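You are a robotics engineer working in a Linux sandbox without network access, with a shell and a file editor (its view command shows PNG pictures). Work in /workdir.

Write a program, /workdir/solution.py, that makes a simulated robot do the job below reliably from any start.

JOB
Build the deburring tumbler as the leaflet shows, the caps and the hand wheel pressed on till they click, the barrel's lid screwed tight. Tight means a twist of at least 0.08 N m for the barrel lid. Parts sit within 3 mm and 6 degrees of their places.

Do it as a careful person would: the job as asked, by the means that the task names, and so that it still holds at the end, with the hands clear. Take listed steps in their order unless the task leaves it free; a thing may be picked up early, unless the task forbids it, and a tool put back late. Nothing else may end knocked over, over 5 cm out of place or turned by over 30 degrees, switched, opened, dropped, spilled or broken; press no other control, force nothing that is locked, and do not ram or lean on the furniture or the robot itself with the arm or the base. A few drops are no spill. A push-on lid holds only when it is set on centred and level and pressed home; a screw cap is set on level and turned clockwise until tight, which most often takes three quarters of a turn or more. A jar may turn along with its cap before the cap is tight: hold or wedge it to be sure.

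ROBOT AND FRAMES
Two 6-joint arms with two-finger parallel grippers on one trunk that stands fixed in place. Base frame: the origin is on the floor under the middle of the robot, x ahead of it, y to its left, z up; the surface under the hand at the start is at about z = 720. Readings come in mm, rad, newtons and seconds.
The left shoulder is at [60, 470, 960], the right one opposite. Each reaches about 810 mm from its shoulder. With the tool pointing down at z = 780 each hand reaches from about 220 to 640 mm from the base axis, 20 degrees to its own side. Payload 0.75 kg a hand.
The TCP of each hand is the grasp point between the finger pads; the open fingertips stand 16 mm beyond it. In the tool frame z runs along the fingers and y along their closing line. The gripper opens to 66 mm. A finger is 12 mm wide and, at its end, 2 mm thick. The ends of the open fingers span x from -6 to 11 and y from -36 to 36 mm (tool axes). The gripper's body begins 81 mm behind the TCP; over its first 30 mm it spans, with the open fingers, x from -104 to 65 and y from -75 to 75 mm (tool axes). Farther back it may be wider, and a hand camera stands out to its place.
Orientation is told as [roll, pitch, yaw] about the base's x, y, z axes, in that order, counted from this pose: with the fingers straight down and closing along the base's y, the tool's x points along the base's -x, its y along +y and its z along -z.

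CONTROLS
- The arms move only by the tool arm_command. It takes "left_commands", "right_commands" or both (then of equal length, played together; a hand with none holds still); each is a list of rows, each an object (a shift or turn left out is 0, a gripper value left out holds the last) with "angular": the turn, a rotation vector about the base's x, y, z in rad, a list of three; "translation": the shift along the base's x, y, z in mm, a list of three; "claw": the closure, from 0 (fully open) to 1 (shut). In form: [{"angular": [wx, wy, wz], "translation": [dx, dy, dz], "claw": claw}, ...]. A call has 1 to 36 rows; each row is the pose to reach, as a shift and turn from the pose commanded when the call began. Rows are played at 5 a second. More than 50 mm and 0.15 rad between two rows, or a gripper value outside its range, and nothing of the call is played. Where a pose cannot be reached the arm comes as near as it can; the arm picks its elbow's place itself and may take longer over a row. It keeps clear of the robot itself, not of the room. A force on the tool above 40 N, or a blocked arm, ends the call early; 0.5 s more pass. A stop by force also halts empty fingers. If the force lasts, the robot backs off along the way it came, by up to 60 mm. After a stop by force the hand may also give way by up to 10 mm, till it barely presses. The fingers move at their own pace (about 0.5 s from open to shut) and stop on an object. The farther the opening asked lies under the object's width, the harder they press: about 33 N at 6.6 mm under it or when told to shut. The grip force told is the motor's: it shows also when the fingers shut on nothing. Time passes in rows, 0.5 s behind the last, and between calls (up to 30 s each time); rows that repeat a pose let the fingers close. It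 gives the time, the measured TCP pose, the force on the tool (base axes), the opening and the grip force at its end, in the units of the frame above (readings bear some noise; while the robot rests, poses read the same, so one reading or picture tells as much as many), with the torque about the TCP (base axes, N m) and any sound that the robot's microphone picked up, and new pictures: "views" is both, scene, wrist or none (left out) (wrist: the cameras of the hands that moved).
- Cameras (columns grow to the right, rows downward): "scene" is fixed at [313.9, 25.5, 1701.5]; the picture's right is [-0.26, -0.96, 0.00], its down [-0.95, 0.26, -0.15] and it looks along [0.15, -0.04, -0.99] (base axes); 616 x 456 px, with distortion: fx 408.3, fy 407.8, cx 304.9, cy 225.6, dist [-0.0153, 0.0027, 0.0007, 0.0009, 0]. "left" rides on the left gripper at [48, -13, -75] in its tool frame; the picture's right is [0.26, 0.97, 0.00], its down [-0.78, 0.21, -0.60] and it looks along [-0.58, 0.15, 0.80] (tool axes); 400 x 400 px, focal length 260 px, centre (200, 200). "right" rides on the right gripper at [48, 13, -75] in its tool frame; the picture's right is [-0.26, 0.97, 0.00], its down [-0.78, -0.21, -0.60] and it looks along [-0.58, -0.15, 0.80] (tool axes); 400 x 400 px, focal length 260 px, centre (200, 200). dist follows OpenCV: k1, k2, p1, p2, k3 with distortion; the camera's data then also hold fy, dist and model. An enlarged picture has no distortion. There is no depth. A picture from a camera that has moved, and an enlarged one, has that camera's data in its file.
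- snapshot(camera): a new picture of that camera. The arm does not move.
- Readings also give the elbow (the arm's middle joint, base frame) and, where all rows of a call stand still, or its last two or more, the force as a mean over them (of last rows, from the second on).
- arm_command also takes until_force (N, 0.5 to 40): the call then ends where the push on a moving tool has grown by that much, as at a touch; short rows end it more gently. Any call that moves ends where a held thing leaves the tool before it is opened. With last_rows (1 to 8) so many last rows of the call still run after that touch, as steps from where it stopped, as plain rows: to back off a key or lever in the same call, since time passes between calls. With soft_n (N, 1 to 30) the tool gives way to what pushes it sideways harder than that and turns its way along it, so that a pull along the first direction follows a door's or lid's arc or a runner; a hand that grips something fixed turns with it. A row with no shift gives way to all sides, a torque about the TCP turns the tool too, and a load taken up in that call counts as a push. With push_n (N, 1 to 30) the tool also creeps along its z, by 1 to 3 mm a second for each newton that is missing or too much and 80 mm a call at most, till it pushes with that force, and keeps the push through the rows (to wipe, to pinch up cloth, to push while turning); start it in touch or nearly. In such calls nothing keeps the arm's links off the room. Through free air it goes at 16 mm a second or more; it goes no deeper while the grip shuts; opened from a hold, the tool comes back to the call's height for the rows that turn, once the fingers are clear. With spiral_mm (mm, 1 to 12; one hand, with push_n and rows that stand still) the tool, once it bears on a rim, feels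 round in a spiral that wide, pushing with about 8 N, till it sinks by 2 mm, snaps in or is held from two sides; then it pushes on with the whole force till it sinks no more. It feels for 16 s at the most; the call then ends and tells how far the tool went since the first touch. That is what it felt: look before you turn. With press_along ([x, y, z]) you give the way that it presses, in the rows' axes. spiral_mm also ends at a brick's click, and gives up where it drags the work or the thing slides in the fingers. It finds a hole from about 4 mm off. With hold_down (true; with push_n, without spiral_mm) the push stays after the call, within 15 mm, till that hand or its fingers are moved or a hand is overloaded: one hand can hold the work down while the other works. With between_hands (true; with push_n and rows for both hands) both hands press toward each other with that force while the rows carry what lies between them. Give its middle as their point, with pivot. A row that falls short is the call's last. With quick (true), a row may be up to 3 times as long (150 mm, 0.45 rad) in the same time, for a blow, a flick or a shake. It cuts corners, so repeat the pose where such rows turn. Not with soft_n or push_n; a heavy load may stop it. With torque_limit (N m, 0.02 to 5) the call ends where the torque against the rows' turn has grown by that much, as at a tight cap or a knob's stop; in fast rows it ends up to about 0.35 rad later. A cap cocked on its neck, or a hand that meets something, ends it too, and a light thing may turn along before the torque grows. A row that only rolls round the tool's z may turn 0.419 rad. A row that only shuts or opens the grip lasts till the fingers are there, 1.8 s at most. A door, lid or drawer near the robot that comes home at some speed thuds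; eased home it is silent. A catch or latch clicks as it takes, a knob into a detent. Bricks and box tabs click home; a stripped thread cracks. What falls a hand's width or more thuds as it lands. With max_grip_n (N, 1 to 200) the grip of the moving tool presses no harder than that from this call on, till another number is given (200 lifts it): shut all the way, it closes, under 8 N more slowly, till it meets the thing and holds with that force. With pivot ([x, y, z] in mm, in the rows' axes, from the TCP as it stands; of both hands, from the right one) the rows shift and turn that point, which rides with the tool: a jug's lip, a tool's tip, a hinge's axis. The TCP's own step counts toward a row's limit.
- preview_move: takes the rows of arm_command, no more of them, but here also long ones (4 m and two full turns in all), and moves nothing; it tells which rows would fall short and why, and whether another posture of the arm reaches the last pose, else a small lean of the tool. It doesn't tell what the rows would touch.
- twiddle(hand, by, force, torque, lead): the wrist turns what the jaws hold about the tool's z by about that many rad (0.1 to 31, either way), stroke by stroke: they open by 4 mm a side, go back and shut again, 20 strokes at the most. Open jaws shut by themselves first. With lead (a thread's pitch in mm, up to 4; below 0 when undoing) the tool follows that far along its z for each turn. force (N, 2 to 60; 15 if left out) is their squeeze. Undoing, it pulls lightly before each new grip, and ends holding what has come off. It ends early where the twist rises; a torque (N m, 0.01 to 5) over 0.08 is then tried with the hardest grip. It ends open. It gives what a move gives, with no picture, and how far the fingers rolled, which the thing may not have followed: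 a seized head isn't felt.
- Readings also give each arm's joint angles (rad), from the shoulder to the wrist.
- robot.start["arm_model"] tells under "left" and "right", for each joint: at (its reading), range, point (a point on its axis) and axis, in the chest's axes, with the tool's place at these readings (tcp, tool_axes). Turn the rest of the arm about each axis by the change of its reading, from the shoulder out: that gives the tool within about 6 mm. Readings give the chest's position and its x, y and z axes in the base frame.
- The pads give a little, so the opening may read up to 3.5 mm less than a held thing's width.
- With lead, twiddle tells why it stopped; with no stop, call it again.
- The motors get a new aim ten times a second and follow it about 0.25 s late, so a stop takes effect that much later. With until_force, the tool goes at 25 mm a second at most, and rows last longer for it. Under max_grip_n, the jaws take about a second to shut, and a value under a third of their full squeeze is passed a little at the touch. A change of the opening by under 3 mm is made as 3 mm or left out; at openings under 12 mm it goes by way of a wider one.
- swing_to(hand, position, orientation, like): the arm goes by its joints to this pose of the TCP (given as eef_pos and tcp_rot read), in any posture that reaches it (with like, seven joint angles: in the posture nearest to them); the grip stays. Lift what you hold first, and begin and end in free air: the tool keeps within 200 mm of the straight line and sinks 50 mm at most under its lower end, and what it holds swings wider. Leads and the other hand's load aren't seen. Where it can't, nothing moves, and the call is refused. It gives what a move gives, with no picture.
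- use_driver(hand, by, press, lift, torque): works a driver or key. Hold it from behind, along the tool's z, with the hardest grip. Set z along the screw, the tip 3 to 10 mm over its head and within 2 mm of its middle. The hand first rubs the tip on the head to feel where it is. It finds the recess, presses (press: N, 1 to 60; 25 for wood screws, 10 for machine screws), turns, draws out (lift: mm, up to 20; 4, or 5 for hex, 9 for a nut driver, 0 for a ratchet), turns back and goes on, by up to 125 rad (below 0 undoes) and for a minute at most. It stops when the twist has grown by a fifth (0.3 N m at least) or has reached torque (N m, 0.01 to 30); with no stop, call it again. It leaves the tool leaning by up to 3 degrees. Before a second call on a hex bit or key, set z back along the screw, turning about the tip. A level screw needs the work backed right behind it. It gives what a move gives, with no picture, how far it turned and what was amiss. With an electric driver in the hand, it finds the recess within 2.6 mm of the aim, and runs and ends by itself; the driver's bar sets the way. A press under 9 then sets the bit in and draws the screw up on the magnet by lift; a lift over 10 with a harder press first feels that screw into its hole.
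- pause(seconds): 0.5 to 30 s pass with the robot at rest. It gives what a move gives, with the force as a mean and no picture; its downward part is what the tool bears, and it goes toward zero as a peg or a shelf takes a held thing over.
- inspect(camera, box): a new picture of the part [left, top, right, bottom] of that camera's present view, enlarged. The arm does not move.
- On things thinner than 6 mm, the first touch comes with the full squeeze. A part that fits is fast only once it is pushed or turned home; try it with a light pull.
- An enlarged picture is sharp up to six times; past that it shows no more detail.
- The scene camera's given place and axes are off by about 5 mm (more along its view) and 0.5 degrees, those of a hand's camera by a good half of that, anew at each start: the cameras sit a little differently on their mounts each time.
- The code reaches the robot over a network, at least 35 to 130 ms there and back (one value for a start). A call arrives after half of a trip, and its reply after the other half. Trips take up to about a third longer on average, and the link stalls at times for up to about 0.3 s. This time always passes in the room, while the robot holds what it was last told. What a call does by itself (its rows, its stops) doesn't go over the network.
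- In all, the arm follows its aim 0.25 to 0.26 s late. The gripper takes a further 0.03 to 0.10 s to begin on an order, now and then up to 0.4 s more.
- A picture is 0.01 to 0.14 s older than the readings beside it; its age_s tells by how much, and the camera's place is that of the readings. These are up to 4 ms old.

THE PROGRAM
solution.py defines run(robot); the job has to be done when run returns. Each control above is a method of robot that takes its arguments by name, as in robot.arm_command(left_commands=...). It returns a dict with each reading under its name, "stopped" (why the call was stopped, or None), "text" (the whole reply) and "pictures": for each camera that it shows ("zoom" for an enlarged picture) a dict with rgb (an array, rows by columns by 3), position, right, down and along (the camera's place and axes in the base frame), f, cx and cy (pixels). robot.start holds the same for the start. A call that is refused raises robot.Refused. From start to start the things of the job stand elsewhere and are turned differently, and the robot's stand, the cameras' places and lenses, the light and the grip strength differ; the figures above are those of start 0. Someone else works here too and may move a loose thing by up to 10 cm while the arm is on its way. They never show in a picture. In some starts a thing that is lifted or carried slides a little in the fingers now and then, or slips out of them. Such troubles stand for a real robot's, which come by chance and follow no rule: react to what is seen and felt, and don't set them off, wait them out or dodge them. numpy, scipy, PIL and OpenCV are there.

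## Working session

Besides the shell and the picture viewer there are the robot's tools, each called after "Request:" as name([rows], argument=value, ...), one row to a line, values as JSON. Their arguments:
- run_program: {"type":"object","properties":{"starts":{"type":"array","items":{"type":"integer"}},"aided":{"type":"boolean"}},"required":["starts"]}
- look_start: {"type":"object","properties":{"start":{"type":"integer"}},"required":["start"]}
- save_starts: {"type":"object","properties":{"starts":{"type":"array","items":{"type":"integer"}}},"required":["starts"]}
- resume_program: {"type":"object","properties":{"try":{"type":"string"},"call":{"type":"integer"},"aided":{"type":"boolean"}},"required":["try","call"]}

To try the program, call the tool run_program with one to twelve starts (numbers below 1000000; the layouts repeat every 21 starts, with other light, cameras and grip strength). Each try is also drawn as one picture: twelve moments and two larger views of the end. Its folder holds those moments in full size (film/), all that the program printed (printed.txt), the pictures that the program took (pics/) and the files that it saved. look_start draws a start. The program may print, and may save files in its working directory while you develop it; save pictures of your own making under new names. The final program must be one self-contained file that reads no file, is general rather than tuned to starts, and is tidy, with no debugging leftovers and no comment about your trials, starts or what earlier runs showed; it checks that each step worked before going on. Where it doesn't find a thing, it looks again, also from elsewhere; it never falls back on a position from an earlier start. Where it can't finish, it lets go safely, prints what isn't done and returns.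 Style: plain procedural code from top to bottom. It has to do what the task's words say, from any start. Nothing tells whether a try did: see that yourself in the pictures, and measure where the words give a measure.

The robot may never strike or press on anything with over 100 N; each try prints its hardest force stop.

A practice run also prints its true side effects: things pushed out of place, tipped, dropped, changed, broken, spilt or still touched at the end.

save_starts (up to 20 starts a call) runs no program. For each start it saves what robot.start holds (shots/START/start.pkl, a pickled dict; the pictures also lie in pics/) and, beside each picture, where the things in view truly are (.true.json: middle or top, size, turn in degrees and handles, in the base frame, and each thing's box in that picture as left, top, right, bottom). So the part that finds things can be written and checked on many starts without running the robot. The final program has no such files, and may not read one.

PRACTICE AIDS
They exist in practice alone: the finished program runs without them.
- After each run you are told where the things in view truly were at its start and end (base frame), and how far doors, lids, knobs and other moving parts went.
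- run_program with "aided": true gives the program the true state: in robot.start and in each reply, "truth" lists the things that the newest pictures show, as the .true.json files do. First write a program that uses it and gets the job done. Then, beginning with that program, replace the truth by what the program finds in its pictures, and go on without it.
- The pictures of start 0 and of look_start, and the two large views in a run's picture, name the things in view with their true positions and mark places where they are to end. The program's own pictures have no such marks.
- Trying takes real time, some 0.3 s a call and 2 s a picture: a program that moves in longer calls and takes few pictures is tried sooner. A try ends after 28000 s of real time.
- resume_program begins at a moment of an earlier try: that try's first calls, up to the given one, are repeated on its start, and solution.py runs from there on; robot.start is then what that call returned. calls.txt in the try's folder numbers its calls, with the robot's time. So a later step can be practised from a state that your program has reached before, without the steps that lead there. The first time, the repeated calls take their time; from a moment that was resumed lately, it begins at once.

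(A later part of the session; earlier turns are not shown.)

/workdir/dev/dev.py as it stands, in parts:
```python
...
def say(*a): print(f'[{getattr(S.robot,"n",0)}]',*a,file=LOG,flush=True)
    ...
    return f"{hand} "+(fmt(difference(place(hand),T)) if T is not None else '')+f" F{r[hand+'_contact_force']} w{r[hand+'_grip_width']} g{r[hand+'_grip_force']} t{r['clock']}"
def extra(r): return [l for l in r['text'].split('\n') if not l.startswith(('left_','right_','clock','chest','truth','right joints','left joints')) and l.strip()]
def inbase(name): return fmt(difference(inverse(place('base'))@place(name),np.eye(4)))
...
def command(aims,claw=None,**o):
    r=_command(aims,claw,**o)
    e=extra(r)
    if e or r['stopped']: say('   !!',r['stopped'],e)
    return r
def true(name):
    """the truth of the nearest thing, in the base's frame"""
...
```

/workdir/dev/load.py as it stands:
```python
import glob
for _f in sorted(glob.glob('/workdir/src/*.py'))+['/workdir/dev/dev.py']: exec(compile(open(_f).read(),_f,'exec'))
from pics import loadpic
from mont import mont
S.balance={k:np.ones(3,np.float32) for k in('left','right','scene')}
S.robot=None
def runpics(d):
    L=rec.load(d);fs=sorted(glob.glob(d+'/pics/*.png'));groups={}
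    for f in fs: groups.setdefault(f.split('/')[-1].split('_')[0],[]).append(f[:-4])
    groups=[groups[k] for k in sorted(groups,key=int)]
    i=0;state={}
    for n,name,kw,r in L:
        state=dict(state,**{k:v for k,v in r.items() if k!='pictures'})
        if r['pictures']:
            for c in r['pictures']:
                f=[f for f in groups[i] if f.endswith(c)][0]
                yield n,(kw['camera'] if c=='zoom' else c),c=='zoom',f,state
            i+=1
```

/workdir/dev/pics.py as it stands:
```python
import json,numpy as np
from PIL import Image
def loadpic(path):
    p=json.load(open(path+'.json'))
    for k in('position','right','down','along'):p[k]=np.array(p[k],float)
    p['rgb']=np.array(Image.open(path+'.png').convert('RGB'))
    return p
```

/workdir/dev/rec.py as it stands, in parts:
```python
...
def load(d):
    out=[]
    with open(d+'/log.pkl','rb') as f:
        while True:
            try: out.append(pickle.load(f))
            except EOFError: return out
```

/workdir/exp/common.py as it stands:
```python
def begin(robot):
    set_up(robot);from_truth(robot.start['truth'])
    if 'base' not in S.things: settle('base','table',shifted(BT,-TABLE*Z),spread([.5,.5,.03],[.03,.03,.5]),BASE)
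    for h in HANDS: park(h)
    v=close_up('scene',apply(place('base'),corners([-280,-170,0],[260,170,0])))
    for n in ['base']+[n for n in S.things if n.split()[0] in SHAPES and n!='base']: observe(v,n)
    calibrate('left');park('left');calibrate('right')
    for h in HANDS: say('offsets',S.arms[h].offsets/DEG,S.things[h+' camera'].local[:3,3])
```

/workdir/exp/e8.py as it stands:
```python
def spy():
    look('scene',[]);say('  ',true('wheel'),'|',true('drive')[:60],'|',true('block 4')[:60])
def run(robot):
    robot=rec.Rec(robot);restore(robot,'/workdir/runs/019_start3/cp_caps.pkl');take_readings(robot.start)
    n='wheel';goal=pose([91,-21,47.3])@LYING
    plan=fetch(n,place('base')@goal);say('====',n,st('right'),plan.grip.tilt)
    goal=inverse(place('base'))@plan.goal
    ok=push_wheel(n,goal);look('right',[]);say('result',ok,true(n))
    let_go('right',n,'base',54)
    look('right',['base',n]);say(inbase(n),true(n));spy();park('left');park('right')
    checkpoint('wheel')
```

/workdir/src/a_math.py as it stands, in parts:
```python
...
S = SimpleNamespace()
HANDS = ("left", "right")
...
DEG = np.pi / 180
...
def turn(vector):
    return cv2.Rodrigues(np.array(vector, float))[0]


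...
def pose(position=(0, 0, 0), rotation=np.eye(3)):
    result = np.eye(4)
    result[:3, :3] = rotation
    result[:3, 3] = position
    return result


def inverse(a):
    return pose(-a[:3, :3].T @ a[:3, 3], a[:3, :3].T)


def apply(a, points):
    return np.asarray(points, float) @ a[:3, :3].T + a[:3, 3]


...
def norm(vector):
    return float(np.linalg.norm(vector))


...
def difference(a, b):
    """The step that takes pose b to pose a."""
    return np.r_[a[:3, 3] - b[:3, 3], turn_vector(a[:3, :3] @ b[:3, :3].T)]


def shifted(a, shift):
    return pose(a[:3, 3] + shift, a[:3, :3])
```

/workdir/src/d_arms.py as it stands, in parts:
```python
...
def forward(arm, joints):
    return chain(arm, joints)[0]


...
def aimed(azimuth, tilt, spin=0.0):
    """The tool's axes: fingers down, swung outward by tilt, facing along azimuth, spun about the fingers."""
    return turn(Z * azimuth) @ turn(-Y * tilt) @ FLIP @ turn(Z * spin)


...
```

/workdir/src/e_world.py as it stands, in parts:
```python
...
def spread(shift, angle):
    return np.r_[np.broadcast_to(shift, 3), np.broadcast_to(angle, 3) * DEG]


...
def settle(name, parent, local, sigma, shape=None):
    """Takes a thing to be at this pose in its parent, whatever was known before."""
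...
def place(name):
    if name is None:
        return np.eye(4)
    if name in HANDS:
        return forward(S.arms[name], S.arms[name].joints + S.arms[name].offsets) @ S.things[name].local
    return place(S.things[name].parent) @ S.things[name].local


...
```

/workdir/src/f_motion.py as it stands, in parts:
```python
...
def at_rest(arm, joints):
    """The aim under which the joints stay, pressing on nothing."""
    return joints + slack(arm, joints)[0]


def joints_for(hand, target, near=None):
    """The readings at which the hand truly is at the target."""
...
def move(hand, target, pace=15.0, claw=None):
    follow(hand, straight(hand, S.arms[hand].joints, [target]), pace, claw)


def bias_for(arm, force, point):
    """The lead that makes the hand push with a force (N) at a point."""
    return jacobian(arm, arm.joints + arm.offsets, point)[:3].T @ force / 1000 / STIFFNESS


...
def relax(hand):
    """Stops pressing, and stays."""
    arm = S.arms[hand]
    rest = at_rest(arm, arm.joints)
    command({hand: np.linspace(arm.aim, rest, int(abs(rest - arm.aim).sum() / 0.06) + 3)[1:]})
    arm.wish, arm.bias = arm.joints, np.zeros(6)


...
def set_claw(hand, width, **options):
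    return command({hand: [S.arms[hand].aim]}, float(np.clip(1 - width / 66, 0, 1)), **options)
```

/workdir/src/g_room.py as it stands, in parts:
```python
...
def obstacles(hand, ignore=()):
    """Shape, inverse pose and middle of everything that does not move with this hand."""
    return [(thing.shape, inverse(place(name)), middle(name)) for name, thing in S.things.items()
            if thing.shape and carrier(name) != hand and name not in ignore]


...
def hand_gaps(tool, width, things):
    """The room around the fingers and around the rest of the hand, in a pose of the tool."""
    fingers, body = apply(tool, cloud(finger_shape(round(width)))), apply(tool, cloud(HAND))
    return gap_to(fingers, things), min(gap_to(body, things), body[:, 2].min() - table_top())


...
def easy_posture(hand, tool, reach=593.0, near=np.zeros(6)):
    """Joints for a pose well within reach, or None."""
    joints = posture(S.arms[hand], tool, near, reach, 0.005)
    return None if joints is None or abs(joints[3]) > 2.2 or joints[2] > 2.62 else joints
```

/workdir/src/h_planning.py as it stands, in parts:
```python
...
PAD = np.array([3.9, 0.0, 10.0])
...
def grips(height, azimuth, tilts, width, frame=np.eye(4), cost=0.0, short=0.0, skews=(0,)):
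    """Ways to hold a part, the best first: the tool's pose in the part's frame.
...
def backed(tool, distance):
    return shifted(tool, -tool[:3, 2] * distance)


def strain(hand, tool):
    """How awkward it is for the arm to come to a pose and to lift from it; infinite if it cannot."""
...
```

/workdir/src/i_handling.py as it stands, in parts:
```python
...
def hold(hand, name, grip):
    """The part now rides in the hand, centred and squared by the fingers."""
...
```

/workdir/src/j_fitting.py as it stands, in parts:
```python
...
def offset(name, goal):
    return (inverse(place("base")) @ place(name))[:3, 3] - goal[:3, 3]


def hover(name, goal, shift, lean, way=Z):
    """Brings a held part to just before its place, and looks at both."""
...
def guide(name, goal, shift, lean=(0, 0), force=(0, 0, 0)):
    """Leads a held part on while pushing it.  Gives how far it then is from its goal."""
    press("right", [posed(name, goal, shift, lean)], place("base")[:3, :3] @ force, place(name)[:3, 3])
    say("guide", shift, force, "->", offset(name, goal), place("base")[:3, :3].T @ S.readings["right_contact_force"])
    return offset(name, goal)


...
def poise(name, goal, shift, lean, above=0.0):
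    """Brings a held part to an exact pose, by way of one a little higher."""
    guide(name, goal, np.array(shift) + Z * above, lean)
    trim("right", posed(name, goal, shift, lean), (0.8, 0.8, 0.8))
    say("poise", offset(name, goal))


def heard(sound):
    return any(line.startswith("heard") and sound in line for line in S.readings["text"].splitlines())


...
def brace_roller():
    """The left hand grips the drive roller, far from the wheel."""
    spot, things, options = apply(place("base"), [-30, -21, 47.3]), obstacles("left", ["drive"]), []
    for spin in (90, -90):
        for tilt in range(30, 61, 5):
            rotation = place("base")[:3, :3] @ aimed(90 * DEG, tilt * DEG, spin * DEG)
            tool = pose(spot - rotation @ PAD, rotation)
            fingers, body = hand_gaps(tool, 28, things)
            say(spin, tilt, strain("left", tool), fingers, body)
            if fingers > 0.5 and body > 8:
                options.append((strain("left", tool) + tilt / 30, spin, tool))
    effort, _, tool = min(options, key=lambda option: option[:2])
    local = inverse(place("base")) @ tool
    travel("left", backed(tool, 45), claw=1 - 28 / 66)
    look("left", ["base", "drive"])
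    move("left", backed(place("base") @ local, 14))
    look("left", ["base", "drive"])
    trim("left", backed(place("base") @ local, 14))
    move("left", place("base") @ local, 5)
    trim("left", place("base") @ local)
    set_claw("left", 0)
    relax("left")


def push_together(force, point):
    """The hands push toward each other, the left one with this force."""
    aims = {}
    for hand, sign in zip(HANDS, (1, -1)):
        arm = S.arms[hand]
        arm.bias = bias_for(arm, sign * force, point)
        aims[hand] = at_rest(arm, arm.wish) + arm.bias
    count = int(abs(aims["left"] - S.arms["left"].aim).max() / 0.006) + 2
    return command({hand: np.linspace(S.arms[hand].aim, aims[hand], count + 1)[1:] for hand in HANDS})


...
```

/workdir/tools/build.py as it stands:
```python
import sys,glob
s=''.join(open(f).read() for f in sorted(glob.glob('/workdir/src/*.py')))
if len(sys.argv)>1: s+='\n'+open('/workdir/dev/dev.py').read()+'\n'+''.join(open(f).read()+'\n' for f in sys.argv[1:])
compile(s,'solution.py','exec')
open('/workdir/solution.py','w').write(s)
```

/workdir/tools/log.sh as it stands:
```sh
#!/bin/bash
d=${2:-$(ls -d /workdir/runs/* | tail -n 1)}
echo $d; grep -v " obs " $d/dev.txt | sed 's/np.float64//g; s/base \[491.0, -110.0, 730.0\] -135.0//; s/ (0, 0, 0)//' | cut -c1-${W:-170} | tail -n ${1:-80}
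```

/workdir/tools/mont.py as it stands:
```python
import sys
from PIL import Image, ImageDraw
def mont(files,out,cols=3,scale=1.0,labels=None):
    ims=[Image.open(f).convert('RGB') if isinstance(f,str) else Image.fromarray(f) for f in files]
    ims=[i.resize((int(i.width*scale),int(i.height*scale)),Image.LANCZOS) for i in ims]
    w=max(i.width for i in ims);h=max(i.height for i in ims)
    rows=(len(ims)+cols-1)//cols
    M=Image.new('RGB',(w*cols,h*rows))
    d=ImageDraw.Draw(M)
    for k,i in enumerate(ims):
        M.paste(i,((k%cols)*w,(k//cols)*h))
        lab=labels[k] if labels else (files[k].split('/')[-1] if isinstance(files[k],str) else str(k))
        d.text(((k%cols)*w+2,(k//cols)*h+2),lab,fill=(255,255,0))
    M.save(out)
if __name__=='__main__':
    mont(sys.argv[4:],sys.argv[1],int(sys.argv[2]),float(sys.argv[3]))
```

```bash
cd /workdir && cat > /tmp/a.py <<'E'
exec(open('/workdir/dev/load.py').read())
L=rec.load('/workdir/runs/022_start3')
for n,name,kw,r in L:
    t=[(x['centre'],x['tilt']) for x in r.get('truth',[]) if x['name']=='bearing cap']
    if t: print(n,t)
    if n==424: print(r['text'])
E
python3 /tmp/a.py | cut -c1-260; cat tools/stiff.py | head -20
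```

```text
0 [([560.0, -71.0, 774.0], 14), ([528.0, -44.0, 773.0], 0), ([455.0, -175.0, 773.0], 0), ([428.0, -144.0, 775.0], 5)]
390 [([560.0, -71.0, 774.0], 14), ([528.0, -44.0, 773.0], 0), ([455.0, -175.0, 773.0], 0), ([428.0, -144.0, 775.0], 5)]
391 [([560.0, -71.0, 774.0], 14), ([528.0, -44.0, 773.0], 0), ([455.0, -175.0, 773.0], 0), ([428.0, -144.0, 775.0], 5)]
392 [([560.0, -71.0, 774.0], 14), ([528.0, -44.0, 773.0], 0), ([455.0, -175.0, 773.0], 0), ([428.0, -144.0, 775.0], 5)]
393 [([560.0, -71.0, 774.0], 14), ([528.0, -44.0, 773.0], 0), ([455.0, -175.0, 773.0], 0), ([428.0, -144.0, 775.0], 5)]
394 [([560.0, -71.0, 774.0], 14), ([528.0, -44.0, 773.0], 0), ([455.0, -175.0, 773.0], 0), ([428.0, -144.0, 775.0], 5)]
395 [([560.0, -71.0, 774.0], 14), ([528.0, -44.0, 773.0], 0), ([428.0, -144.0, 775.0], 5)]
396 [([560.0, -71.0, 774.0], 14), ([528.0, -44.0, 773.0], 0), ([428.0, -144.0, 775.0], 5)]
397 [([560.0, -71.0, 774.0], 14), ([528.0, -44.0, 773.0], 0), ([428.0, -144.0, 775.0], 5)]
398 [([560.0, -71.0, 774.0], 14), ([528.0, -44.0, 773.0], 0), ([455.0, -175.0, 773.0], 0), ([428.0, -144.0, 775.0], 5)]
399 [([560.0, -71.0, 774.0], 14), ([528.0, -44.0, 773.0], 0), ([455.0, -175.0, 773.0], 0), ([428.0, -144.0, 775.0], 5)]
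400 [([560.0, -71.0, 774.0], 14), ([528.0, -44.0, 773.0], 0), ([455.0, -175.0, 773.0], 0), ([428.0, -144.0, 775.0], 5)]
401 [([560.0, -71.0, 774.0], 14), ([528.0, -44.0, 773.0], 0), ([428.0, -144.0, 775.0], 5)]
402 [([560.0, -71.0, 774.0], 14), ([528.0, -44.0, 773.0], 0), ([428.0, -144.0, 775.0], 5)]
403 [([560.0, -71.0, 774.0], 14), ([528.0, -44.0, 773.0], 0), ([428.0, -144.0, 775.0], 5)]
404 [([560.0, -71.0, 774.0], 14), ([528.0, -44.0, 773.0], 0), ([428.0, -144.0, 775.0], 5)]
405 [([560.0, -71.0, 774.0], 14), ([528.0, -44.0, 773.0], 0), ([428.0, -144.0, 775.0], 5)]
406 [([560.0, -71.0, 774.0], 14), ([528.0, -44.0, 773.0], 0), ([428.0, -144.0, 775.0], 5)]
407 [([561.0, -71.0, 774.0], 15), ([528.0, -43.0, 773.0], 1), ([428.0, -144.0, 775.0], 5)]
408 [([561.0, -71.0, 774.0], 15), ([528.0, -43.0, 773.0], 1), ([456.0, -175.0, 773.0], 0), ([428.0, -144.0, 775.0], 5)]
409 [([561.0, -70.0, 774.0], 16), ([529.0, -42.0, 774.0], 3), ([456.0, -175.0, 773.0], 0), ([428.0, -144.0, 775.0], 5)]
410 [([561.0, -70.0, 774.0], 16), ([529.0, -42.0, 774.0], 3), ([456.0, -175.0, 773.0], 0), ([428.0, -144.0, 775.0], 5)]
411 [([561.0, -70.0, 774.0], 16), ([529.0, -42.0, 774.0], 4), ([456.0, -175.0, 773.0], 0), ([428.0, -144.0, 775.0], 5)]
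412 [([561.0, -70.0, 774.0], 16), ([529.0, -42.0, 774.0], 4), ([456.0, -175.0, 773.0], 0), ([428.0, -144.0, 775.0], 5)]
413 [([561.0, -70.0, 774.0], 16), ([529.0, -42.0, 774.0], 4), ([456.0, -175.0, 773.0], 0), ([428.0, -144.0, 775.0], 5)]
414 [([561.0, -70.0, 774.0], 16), ([529.0, -42.0, 774.0], 4), ([456.0, -175.0, 773.0], 0), ([428.0, -144.0, 775.0], 5)]
415 [([561.0, -70.0, 774.0], 17), ([530.0, -42.0, 774.0], 5), ([456.0, -175.0, 773.0], 0), ([428.0, -145.0, 776.0], 5)]
416 [([562.0, -70.0, 774.0], 17), ([530.0, -42.0, 774.0], 5), ([456.0, -175.0, 773.0], 0), ([428.0, -144.0, 775.0], 5)]
417 [([562.0, -70.0, 774.0], 17), ([530.0, -42.0, 774.0], 5), ([456.0, -175.0, 773.0], 0), ([428.0, -144.0, 775.0], 5)]
418 [([562.0, -69.0, 774.0], 17), ([530.0, -42.0, 774.0], 5), ([456.0, -175.0, 773.0], 0), ([429.0, -145.0, 776.0], 5)]
419 [([562.0, -69.0, 773.0], 18), ([530.0, -42.0, 774.0], 5), ([456.0, -175.0, 773.0], 0), ([429.0, -144.0, 775.0], 8)]
420 [([562.0, -69.0, 773.0], 18), ([531.0, -42.0, 774.0], 5), ([456.0, -175.0, 773.0], 0), ([430.0, -145.0, 776.0], 7)]
421 [([562.0, -69.0, 773.0], 18), ([532.0, -42.0, 774.0], 7), ([456.0, -175.0, 773.0], 0), ([430.0, -145.0, 776.0], 6)]
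422 [([562.0, -69.0, 773.0], 18), ([532.0, -42.0, 774.0], 7), ([456.0, -175.0, 773.0], 0), ([430.0, -145.0, 776.0], 5)]
423 [([562.0, -69.0, 773.0], 19), ([531.0, -41.0, 774.0], 7), ([456.0, -175.0, 773.0], 0), ([430.0, -145.0, 776.0], 5)]
424 [([563.0, -67.0, 763.0], 93), ([532.0, -43.0, 774.0], 7), ([456.0, -175.0, 773.0], 0), ([430.0, -146.0, 776.0], 4)]
clock: 561.8
left_eef_pos: [477.9, -87.3, 784.6]
left_tcp_rot: [0.768, -0.084, -2.326]
left_contact_force: [-8.1, 10.3, 1.5]
left_wrist_torque: [0.01, -0.29, 0.07]
left_grip_width: 17.1
left_grip_force: 27.9
left_joint angles: [0.949, 1.04, 0.0, 0.99, -0.22, 0.353, -1.168]
left_elbow: [228.1, 234.8, 1059.9]
right_eef_pos: [395.4, -167.3, 779.8]
right_tcp_rot: [0.227, -1.236, 0.566]
right_contact_force: [0.2, -0.6, 0.5]
right_wrist_torque: [-0.12, 0.11, -0.06]
right_grip_width: 38.8
right_grip_force: 27.4
right_joint angles: [0.682, 0.733, 0.0, 2.347, -0.124, -1.183, 0.086]
right_elbow: [249.9, -315.0, 1142.8]
left joints allow a turn about the tool's z of: [1.92, -4.189]
right joints allow a turn about the tool's z of: [2.967, -3.142]
chest position: [-0.1, 0.0, 960.1]
chest axes: [[1.0, 0.0, 0.0], [0.0, 1.0, 0.0], [0.0, 0.0, 1.0]]
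heard: snap
stops so far: 1
stopped in row 5 (left hand): the arm was blocked; the commanded pose is now the measured one
425 [([563.0, -67.0, 763.0], 93), ([532.0, -43.0, 774.0], 7), ([456.0, -175.0, 773.0], 0), ([430.0, -146.0, 776.0], 4)]
426 [([563.0, -67.0, 763.0], 93), ([531.0, -42.0, 774.0], 5), ([456.0, -175.0, 773.0], 0), ([429.0, -145.0, 776.0], 5)]
427 [([563.0, -67.0, 763.0], 93), ([529.0, -43.0, 774.0], 3), ([456.0, -175.0, 773.0], 0), ([429.0, -145.0, 776.0], 5)]
428 [([563.0, -67.0, 763.0], 93), ([529.0, -43.0, 774.0], 2), ([456.0, -175.0, 773.0], 0), ([428.0, -145.0, 776.0], 5)]
429 [([563.0, -67.0, 763.0], 93), ([529.0, -43.0, 774.0], 2), ([456.0, -175.0, 773.0], 0), ([428.0, -145.0, 776.0], 5)]
430 [([563.0, -67.0, 763.0], 93), ([529.0, -43.0, 774.0], 2), ([456.0, -175.0, 773.0], 0), ([429.0, -145.0, 776.0], 5)]
431 [([563.0, -67.0, 763.0], 93), ([528.0, -44.0, 773.0], 0), ([456.0, -175.0, 773.0], 0), ([427.0, -144.0, 775.0], 5)]
432 [([563.0, -67.0, 763.0], 93), ([528.0, -44.0, 773.0], 0), ([456.0, -175.0, 773.0], 0), ([427.0, -144.0, 775.0], 5)]
433 [([563.0, -67.0, 763.0], 93), ([528.0, -44.0, 773.0], 0), ([456.0, -175.0, 773.0], 0), ([427.0, -144.0, 775.0], 5)]
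434 [([563.0, -67.0, 763.0], 93), ([528.0, -44.0, 773.0], 0), ([456.0, -175.0, 773.0], 0), ([427.0, -144.0, 775.0], 5)]
435 [([563.0, -67.0, 763.0], 93), ([528.0, -44.0, 773.0], 0), ([456.0, -175.0, 773.0], 0), ([427.0, -144.0, 775.0], 5)]
436 [([563.0, -67.0, 763.0], 93), ([528.0, -44.0, 773.0], 0), ([456.0, -175.0, 773.0], 0), ([427.0, -144.0, 775.0], 5)]
437 [([563.0, -67.0, 763.0], 93), ([528.0, -44.0, 773.0], 0), ([456.0, -175.0, 773.0], 0), ([427.0, -144.0, 775.0], 5)]
438 [([563.0, -67.0, 763.0], 93), ([528.0, -44.0, 773.0], 0), ([456.0, -175.0, 773.0], 0), ([427.0, -144.0, 775.0], 5)]
exec(open('/workdir/dev/load.py').read())
def series(d):
    L=rec.load(d);st0=L[0][3];chest=pose(st0["chest position"],Rotation.from_matrix(np.array(st0["chest axes"]).T).as_matrix())
    arms={h:make_arm(st0['arm_model'][h],chest) for h in HANDS};cmd={h:None for h in HANDS};out=[];prev={}
    for n,name,kw,r in L:
        for h in HANDS:
            a=arms[h]
            if h+'_eef_pos' not in r: continue
            told=pose(r[h+"_eef_pos"],Rotation.from_euler("xyz",r[h+"_tcp_rot"]).as_matrix()@FLIP)
            q=np.array(r[h+'_joint angles'])[JOINTS];q=refine(a,told,q,q[3])
            moved=False
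            if name=='swing_to' and kw['hand']==h: cmd[h]=pose(kw['position'],Rotation.from_euler('xyz',kw['orientation']).as_matrix()@FLIP);moved=True
            if name=='arm_command' and h+'_commands' in kw and cmd[h] is not None:
                row=kw[h+'_commands'][-1];cmd[h]=nudged(cmd[h],np.r_[row['translation'],row['angular']]);moved=True
                if r['stopped'] or 'push_n' in kw: cmd[h]=None
            if moved and cmd[h] is not None:
                aim=refine(a,cmd[h],q,q[3]);J=jacobian(a,q);J[:3]/=1000
                tau=-J.T@np.r_[r[h+'_contact_force'],r[h+'_wrist_torque']]
                out.append((h,n,q,aim-q,tau,q-prev.get(h,q)))
            prev[h]=q
```

```bash
cd /workdir && python3 - <<'E'
s=open('src/j_fitting.py').read()
s=s[:s.index('def push_together')].replace('            say(spin, tilt, strain("left", tool), fingers, body)\n','')+'''def push_together(forces, points, drift):
    """Each hand pushes with its force, and both make up for a drift of what they hold."""
    aims = {}
    for hand, force, point in zip(HANDS, forces, points):
        arm = S.arms[hand]
        arm.wish = joints_for(hand, shifted(forward(arm, arm.wish + arm.offsets) @ S.things[hand].local, -drift), arm.wish)
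        arm.bias = bias_for(arm, place("base")[:3, :3] @ force, point)
        aims[hand] = at_rest(arm, arm.wish) + arm.bias
    count = int(abs(aims["left"] - S.arms["left"].aim).max() / 0.008) + 2
    return command({hand: np.linspace(S.arms[hand].aim, aims[hand], count + 1)[1:] for hand in HANDS})


def push_wheel(name, goal):
    lean = np.array([-10, 0])
    hover(name, goal, np.array([17, 0, 1.5]), lean, X)
    guide(name, goal, [11.5, 0, 1.5], lean)
    guide(name, goal, [9, 0, -0.5], lean)
    guide(name, goal, [6, 0, -0.5])
    poise(name, goal, [2, 0, 0], (0, 0))
    spy()
    brace_roller()
    relax("right")
    points, R = (apply(place("left"), PAD), place(name)[:3, 3]), place("base")[:3, :3]
    snapped = False
    for force in range(2, 32, 2):
        side = min(force, 10)
        down = min(3 + force / 2 + 1.2 * (force - side), 28)
        pad = apply(inverse(place("base")) @ place("left"), PAD) - [-30, -21, 47.3]
        drift = R @ ((pad + offset(name, goal)) * [0, 0.5, 0])
        reply = push_together(([side, 0, -down], [-force, 0, -1]), points, drift)
        lead = difference(forward(S.arms["left"], S.arms["left"].aim), S.arms["left"].told)
        say(force, down, offset(name, goal), apply(inverse(place("base")) @ place("left"), PAD) - [-30, -21, 47.3], norm(lead[:3]),
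            R.T @ S.readings["right_contact_force"], R.T @ S.readings["left_contact_force"], true("block 4")[18:60])
        snapped |= heard("snap")
        if reply["stopped"] or norm(offset(name, goal)) > 7:
            break
    spy()
    push_together(np.zeros((2, 3)), points, np.zeros(3))
    set_claw("left", 28)
    move("left", backed(place("left"), 45))
    return snapped
'''
open('src/j_fitting.py','w').write(s)
s=open('dev/dev.py').read()
s=s.replace("'right joints','left joints')","'right joints','left joints','stops so far')")
open('dev/dev.py','w').write(s)
E
python3 tools/build.py exp/common.py exp/e8.py
```

```text
(no output)
```

Request:
resume_program(try="019_start3", call=389, aided=true)

```text
start 3: the program ran to its end; ended at 592 s after 59 calls; force stops 1, the hardest at 40 N; side effects: none; picture: runs/023_start3/film.png
truly, at the start (base frame, mm): chip pan middle [430.0, -8.0, 730.0], turned -131.0 degrees; bearing block middle [564.0, 188.0, 743.0], turned -124.0 degrees; bearing block middle [559.0, 124.0, 743.0], turned -124.0 degrees; bearing block middle [494.0, 49.0, 743.0], turned -128.0 degrees; bearing block middle [515.0, 82.0, 743.0], turned -104.0 degrees; drive roller middle [583.0, -188.0, 740.0], turned 138.0 degrees; idle roller middle [627.0, -213.0, 740.0], turned 138.0 degrees; tumbler barrel middle [668.0, -62.0, 769.0], turned 80.0 degrees; bearing cap middle [241.0, -203.0, 726.0], turned -177.0 degrees; bearing cap middle [333.0, -40.0, 726.0], turned -140.0 degrees; bearing cap middle [291.0, -82.0, 726.0], turned -125.0 degrees; bearing cap middle [335.0, -110.0, 726.0], turned -161.0 degrees; hand wheel middle [386.0, -250.0, 729.0], turned 21.0 degrees; barrel lid middle [346.0,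 -299.0, 727.0], turned 53.0 degrees; tumbler base middle [491.0, -110.0, 730.0], turned -135.0 degrees; roller rest middle [608.0, -196.0, 731.0], turned -132.0 degrees
truly, at the end (base frame, mm): chip pan middle [490.0, -110.0, 740.0], turned -135.0 degrees; bearing block middle [557.0, -73.0, 753.0], turned -135.0 degrees; bearing block middle [456.0, -175.0, 753.0], turned -135.0 degrees; bearing block middle [425.0, -146.0, 753.0], turned -135.0 degrees; bearing block middle [527.0, -43.0, 753.0], turned -135.0 degrees; drive roller middle [469.0, -101.0, 767.0], turned -45.0 degrees; idle roller middle [507.0, -123.0, 767.0], turned 135.0 degrees; tumbler barrel middle [668.0, -62.0, 769.0], turned 80.0 degrees; bearing cap middle [585.0, -26.0, 726.0], turned -84.0 degrees; bearing cap middle [527.0, -43.0, 773.0], turned -135.0 degrees; bearing cap middle [456.0, -175.0, 773.0], turned -135.0 degrees; bearing cap middle [417.0, -153.0, 776.0], turned -141.0 degrees; hand wheel middle [406.0, -164.0, 767.0], turned 135.0 degrees; barrel lid middle [346.0, -299.0, 727.0], turned 53.0 degrees; leaflet middle [710.0, -328.0, 853.0], turned -135.0 degrees; tumbler base middle [491.0, -110.0, 730.0], turned -135.0 degrees
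```

```bash
cd /workdir && W=230 tools/log.sh 150
```

```text
/workdir/runs/023_start3
[398] ==== wheel right  F[8.3, 4.9, -6.2] w38.8 g27.9 t518.8 -20
[401] held True
[402] hover [15.99 -0.04  1.88]
[403] guide [11.5, 0, 1.5] -> [12.18  0.18 -0.56] [4.45 1.22 1.3 ]
[404] guide [9, 0, -0.5] -> [ 8.1  -0.01 -1.11] [3.89 0.51 5.2 ]
[405] guide [6, 0, -0.5] -> [ 4.62  1.77 -0.88] [2.9  0.51 5.6 ]
[406] guide [2. 0. 0.] -> [1.3  0.85 0.12] [ 4.1   0.16 -0.5 ]
[411] poise [ 1.54 -0.39 -0.08]
[412]    TRUE hand wheel [ 99.  -21.2  49. ] yaw -57.0 tilt 93  | TRUE drive roller [  7.1 -21.2  49. ] yaw 135.0 tilt 90 base | TRUE bearing cap [-75.  -21.2  54. ] yaw -135.0 tilt 4 base 
[422] 2 4.0 [ 1.65 -0.49 -0.89] [ 1.25 -0.08 -0.4 ] 14.537002354016648 [ 2.12 -0.56 -1.1 ] [-0.8   5.73  2.7 ]  [-73.5 -21.2  33. ] yaw -135.0 tilt 3 bas
[423] 4 5.0 [ 1.73 -1.14 -1.13] [ 1.94 -0.26 -0.92] 25.949010443050774 [ 3.75 -0.48  0.5 ] [-2.84  2.68  5.8 ]  [-73.5 -21.2  33. ] yaw -135.0 tilt 1 bas
[424] 6 6.0 [ 1.62 -1.42 -0.69] [ 2.65 -0.28 -1.05] 38.57663722444816 [ 7.08 -1.39  1.5 ] [-6.77 -4.69  6.1 ]  [-73.5 -21.2  33. ] yaw -135.0 tilt 1 bas
[425] 8 7.0 [ 1.51 -1.62 -0.22] [ 3.09 -0.4  -1.16] 51.743720935310385 [10.26 -1.31  1.6 ] [-8.75 -7.1   8.1 ]  [-73.5 -21.2  33. ] yaw -135.0 tilt 1 bas
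[426] 10 8.0 [ 1.47 -0.26 -0.45] [ 3.27  0.06 -1.01] 65.19365933092013 [13.37 -0.17 -0.99] [-9.82 -4.49  9.7 ]  [-73.5 -21.2  33. ] yaw -135.0 tilt 0 bas
[427] 12 11.4 [ 1.39  0.39 -0.33] [ 3.42  0.22 -1.3 ] 66.88034386269274 [15.42 -1.5  -0.69] [-10.13   2.44  14.8 ]  [-73.5 -21.2  33. ] yaw -135.0 tilt 1 bas
[428] 14 14.8 [1.3  0.47 0.11] [ 3.64  0.22 -1.53] 71.35859176264833 [17.54 -1.35 -2.69] [-8.09  6.48 18.39]  [-73.5 -21.2  33. ] yaw -135.0 tilt 1 bas
[429] 16 18.2 [ 1.09 -0.02  0.11] [ 3.74  0.03 -2.  ] 77.9382515806431 [17.83 -1.21 -4.49] [-6.91 11.23 20.59]  [-73.5 -21.2  33. ] yaw -135.0 tilt 1 bas
[430] 18 21.6 [ 0.61 -0.77  0.88] [ 3.58 -0.16 -2.09] 86.49130724543546 [21.14  0.43  0.11] [-7.13 15.26 27.39]  [-73.5 -21.2  33. ] yaw -135.0 tilt 1 bas
[431]    !! None ['heard: snap']
[431] 20 25.0 [-0.43 -1.22  1.37] [ 4.03 -0.51 -2.1 ] 95.84381202808245 [19.88 -1.98 -3.19] [-7.69 12.57 31.59]  [-73.5 -21.2  33. ] yaw -135.0 tilt 2 bas
[432] 22 28 [-1.02 -2.27  1.78] [ 3.66 -1.16 -2.35] 104.64602003768942 [22.99 -2.11 -5.69] [-8.8   5.64 37.29]  [-74.2 -21.9  33. ] yaw -135.0 tilt 2 bas
[433] 24 28 [-1.36 -3.23  2.23] [ 3.56 -1.87 -2.02] 104.14555173557598 [26.95 -2.1  -4.89] [-11.08  -9.15  35.4 ]  [-74.2 -21.9  33. ] yaw -135.0 tilt 3 bas
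[434]    !! stopped in row 4 (left hand): the force on the tool passed its limit at 40 N (the readings are from after the stop); the commanded pose is now the measured one ['stopped in row 4 (left hand): the force on the tool pass
[434] 26 28 [-1.43 -2.73  2.05] [ 0.54 -2.19  0.13] 22.551284845223194 [0.92 0.36 1.3 ] [-1.25 -6.37  1.8 ]  [-74.2 -21.9  33. ] yaw -135.0 tilt 4 bas
[435]    TRUE hand wheel [ 96.9 -23.3  50. ] yaw -42.0 tilt 89  | TRUE drive roller [  7.1 -22.6  49. ] yaw 138.0 tilt 89 base | TRUE bearing block [-74.2 -21.9  33. ] yaw -135.0 tilt 4 bas
[439] result True TRUE hand wheel [ 98.3 -16.3  49. ] yaw -47.0 tilt 90 
[443] [ 91.23 -20.5   47.45   0.85  90.33  -0.16] TRUE hand wheel [ 98.3 -21.9  47. ] yaw 135.0 tilt 90 
[444]    TRUE hand wheel [ 98.3 -21.9  47. ] yaw 135.0 tilt 90  | TRUE drive roller [  9.2 -21.9  47. ] yaw -45.0 tilt 90 base | TRUE bearing block [-72.8 -21.9  33. ] yaw -135.0 tilt 0 bas
[448] checkpoint wheel
```

```bash
cd /workdir && cat > /tmp/a.py <<'E'
exec(open('/workdir/dev/load.py').read())
n,d=pickle.load(open('/workdir/runs/023_start3/cp_wheel.pkl','rb'));S.__dict__.update(d)
print('wrist',S.arms['left'].wrist,S.arms['left'].limits.T)
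for a in S.arms.values(): a.offsets*=0
B=place('base');BAR=pose([42.5,0,77.8],np.c_[Z,Y,-X]);settle('barrel','base',BAR,spread(1,1))
things=obstacles('left',['lid','right','right fingers'])
for tau in (30,40,45,50,55,60,70):
    row=[]
    for th in (40,50,55,60,65,70,80):
        g=grips(9,180,(tau,),33)[0];best=[]
        for sg in (1,-1):
          L=B@pose([-42.5-0,0,77.8],turn(X*sg*th*DEG)@np.c_[Z,Y,-X]);T=L@g.tool
          if (inverse(B)@T)[1,2]>0: break
        out=[]
        for back in (0,14):
            Tb=shifted(T,-B[:3,0]*back);j=easy_posture('left',Tb,600)
            out.append((norm(apply(Tb,S.arms['left'].wrist)-S.arms['left'].shoulder),*hand_gaps(Tb,33,things),j))
        o=np.array([x[:3] for x in out]);j=out[0][3]
        row.append(f"{o[:,0].max():4.0f} {o[:,1].min():4.1f} {o[:,2].min():3.0f} "+('   --    ' if j is None else f'{j[3]:4.1f} {j[4]:4.1f}'))
    print(tau,' | '.join(row))
things=obstacles('right',['barrel','left','left fingers'])
for tilt in (0,10,20,30):
  for x in (0,20):
    row=[]
    for roll in (-40,-30,-20,0,20,30,40):
        R=turn(X*roll*DEG)@aimed(np.pi,tilt*DEG);T=B@pose(np.array([x,0,77.8])+turn(X*roll*DEG)@Z*2-R@PAD,R);j=easy_posture('right',T,598)
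        row.append(f"{norm(apply(T,S.arms['right'].wrist)-S.arms['right'].shoulder):4.0f} {hand_gaps(T,64,things)[0]:4.1f} "+('   --    ' if j is None else f'{j[3]:4.1f} {j[4]:4.1f}'))
    print(tilt,x,' | '.join(row))
E
python3 /tmp/a.py
```

```text
wrist [  -0.12   -0.04 -199.83] [[-3.05 -1.82  0.03 -3.05 -1.83 -3.05]
 [ 3.05  1.22  3.11  3.05  2.2   3.05]]
30  671 -0.4  23    --     |  661 -2.6  20    --     |  657 -2.7  20    --     |  654 -2.8  18    --     |  651 -2.9  16    --     |  649 -2.8  12    --     |  649 -3.4   6    --    
40  646  1.0  22    --     |  632 -1.4  21    --     |  626 -2.7  20    --     |  621 -2.7  18    --     |  618 -2.6  16    --     |  616 -3.3  14    --     |  615 -3.4   6    --    
45  634  1.0  25    --     |  618  0.0  19    --     |  612 -2.2  19    --     |  606 -2.5  19    --     |  603 -2.8  18    --     |  600 -2.7  15    --     |  599 -3.6   7    --    
50  623  1.1  23    --     |  605  0.7  22    --     |  598 -0.9  21    --     |  593 -2.8  18    --     |  588 -2.7  16    --     |  585 -2.8  16    --     |  584 -3.1   6    --    
55  613  1.2  26    --     |  594  0.8  20    --     |  586  0.1  20    --     |  580 -2.1  20  1.4  0.7 |  575 -2.6  19    --     |  572 -2.8  18 -1.4 -0.7 |  570 -3.2   7    --    
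60  604  1.4  35    --     |  584  0.7  24  1.1  0.7 |  575  0.5  23  1.3  0.6 |  568 -1.1  19  1.5  0.6 |  563 -2.7  18 -1.5 -0.6 |  560 -2.8  16 -1.3 -0.7 |  558 -3.6   7 -1.0 -0.8
70  591  1.8  35  0.6  0.7 |  567  0.6  26  1.0  0.5 |  558  1.3  28  1.3  0.4 |  551  0.2  25    --     |  545 -2.0  24 -1.2 -0.4 |  541 -2.8  18 -1.0 -0.5 |  539 -3.1   8 -0.7 -0.7
0 0  593 -2.3  0.7  1.6 |  585  3.0  0.5  1.5 |  577  8.6  0.3  1.4 |  568 19.2 -0.0  1.3 |  565  8.5 -0.4  1.3 |  567  2.8 -0.5  1.3 |  570 -2.4 -0.7  1.4
0 20  574 -2.3  0.7  1.5 |  565  2.9  0.5  1.4 |  558  8.6  0.4  1.3 |  548 19.2 -0.0  1.2 |  545  8.4 -0.4  1.2 |  547  2.7 -0.5  1.3 |  551 -2.4 -0.7  1.3
10 0  558 -2.9  0.7  1.3 |  549  2.1  0.6  1.2 |  542  7.8  0.4  1.1 |  531 18.5  0.0  1.0 |  529  7.7 -0.4  1.0 |  530  2.0 -0.6  1.1 |  534 -3.0 -0.8  1.1
10 20  539 -2.9  0.8  1.3 |  530  2.1  0.6  1.1 |  522  7.8  0.4  1.0 |  512 18.5  0.0  0.9 |  509  7.6 -0.4  0.9 |  511  1.9 -0.6  1.0 |  514 -3.1 -0.8  1.1
20 0  522 -3.4  0.9  1.1 |  514  1.5  0.7  0.9 |  506  7.2  0.6  0.8 |  495 18.0  0.1  0.7 |  493  7.1 -0.5  0.7 |  494  1.4 -0.8  0.8 |  498 -3.6 -1.0  0.9
20 20  504 -3.4  0.9  1.0 |  494  1.5  0.8  0.9 |  486  7.2  0.6  0.8 |  476 18.0  0.1  0.6 |  473  7.0 -0.6  0.7 |  475  1.3 -0.8  0.8 |  479 -3.6 -1.0  0.9
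30 0  488 -3.8  1.1  0.9 |  479  1.1  1.0  0.7 |  472  6.8  0.8  0.6 |  461 17.7  0.1  0.4 |  459  6.7 -0.8  0.5 |  460  1.0 -1.1  0.6 |  464 -3.9 -1.2  0.7
30 20  469 -3.8  1.1  0.9 |  460  1.1  1.0  0.7 |  452  6.8  0.9  0.6 |  441 17.7  0.2  0.3 |  439  6.6 -0.9  0.4 |  440  0.9 -1.1  0.6 |  444 -4.0 -1.3  0.7
```

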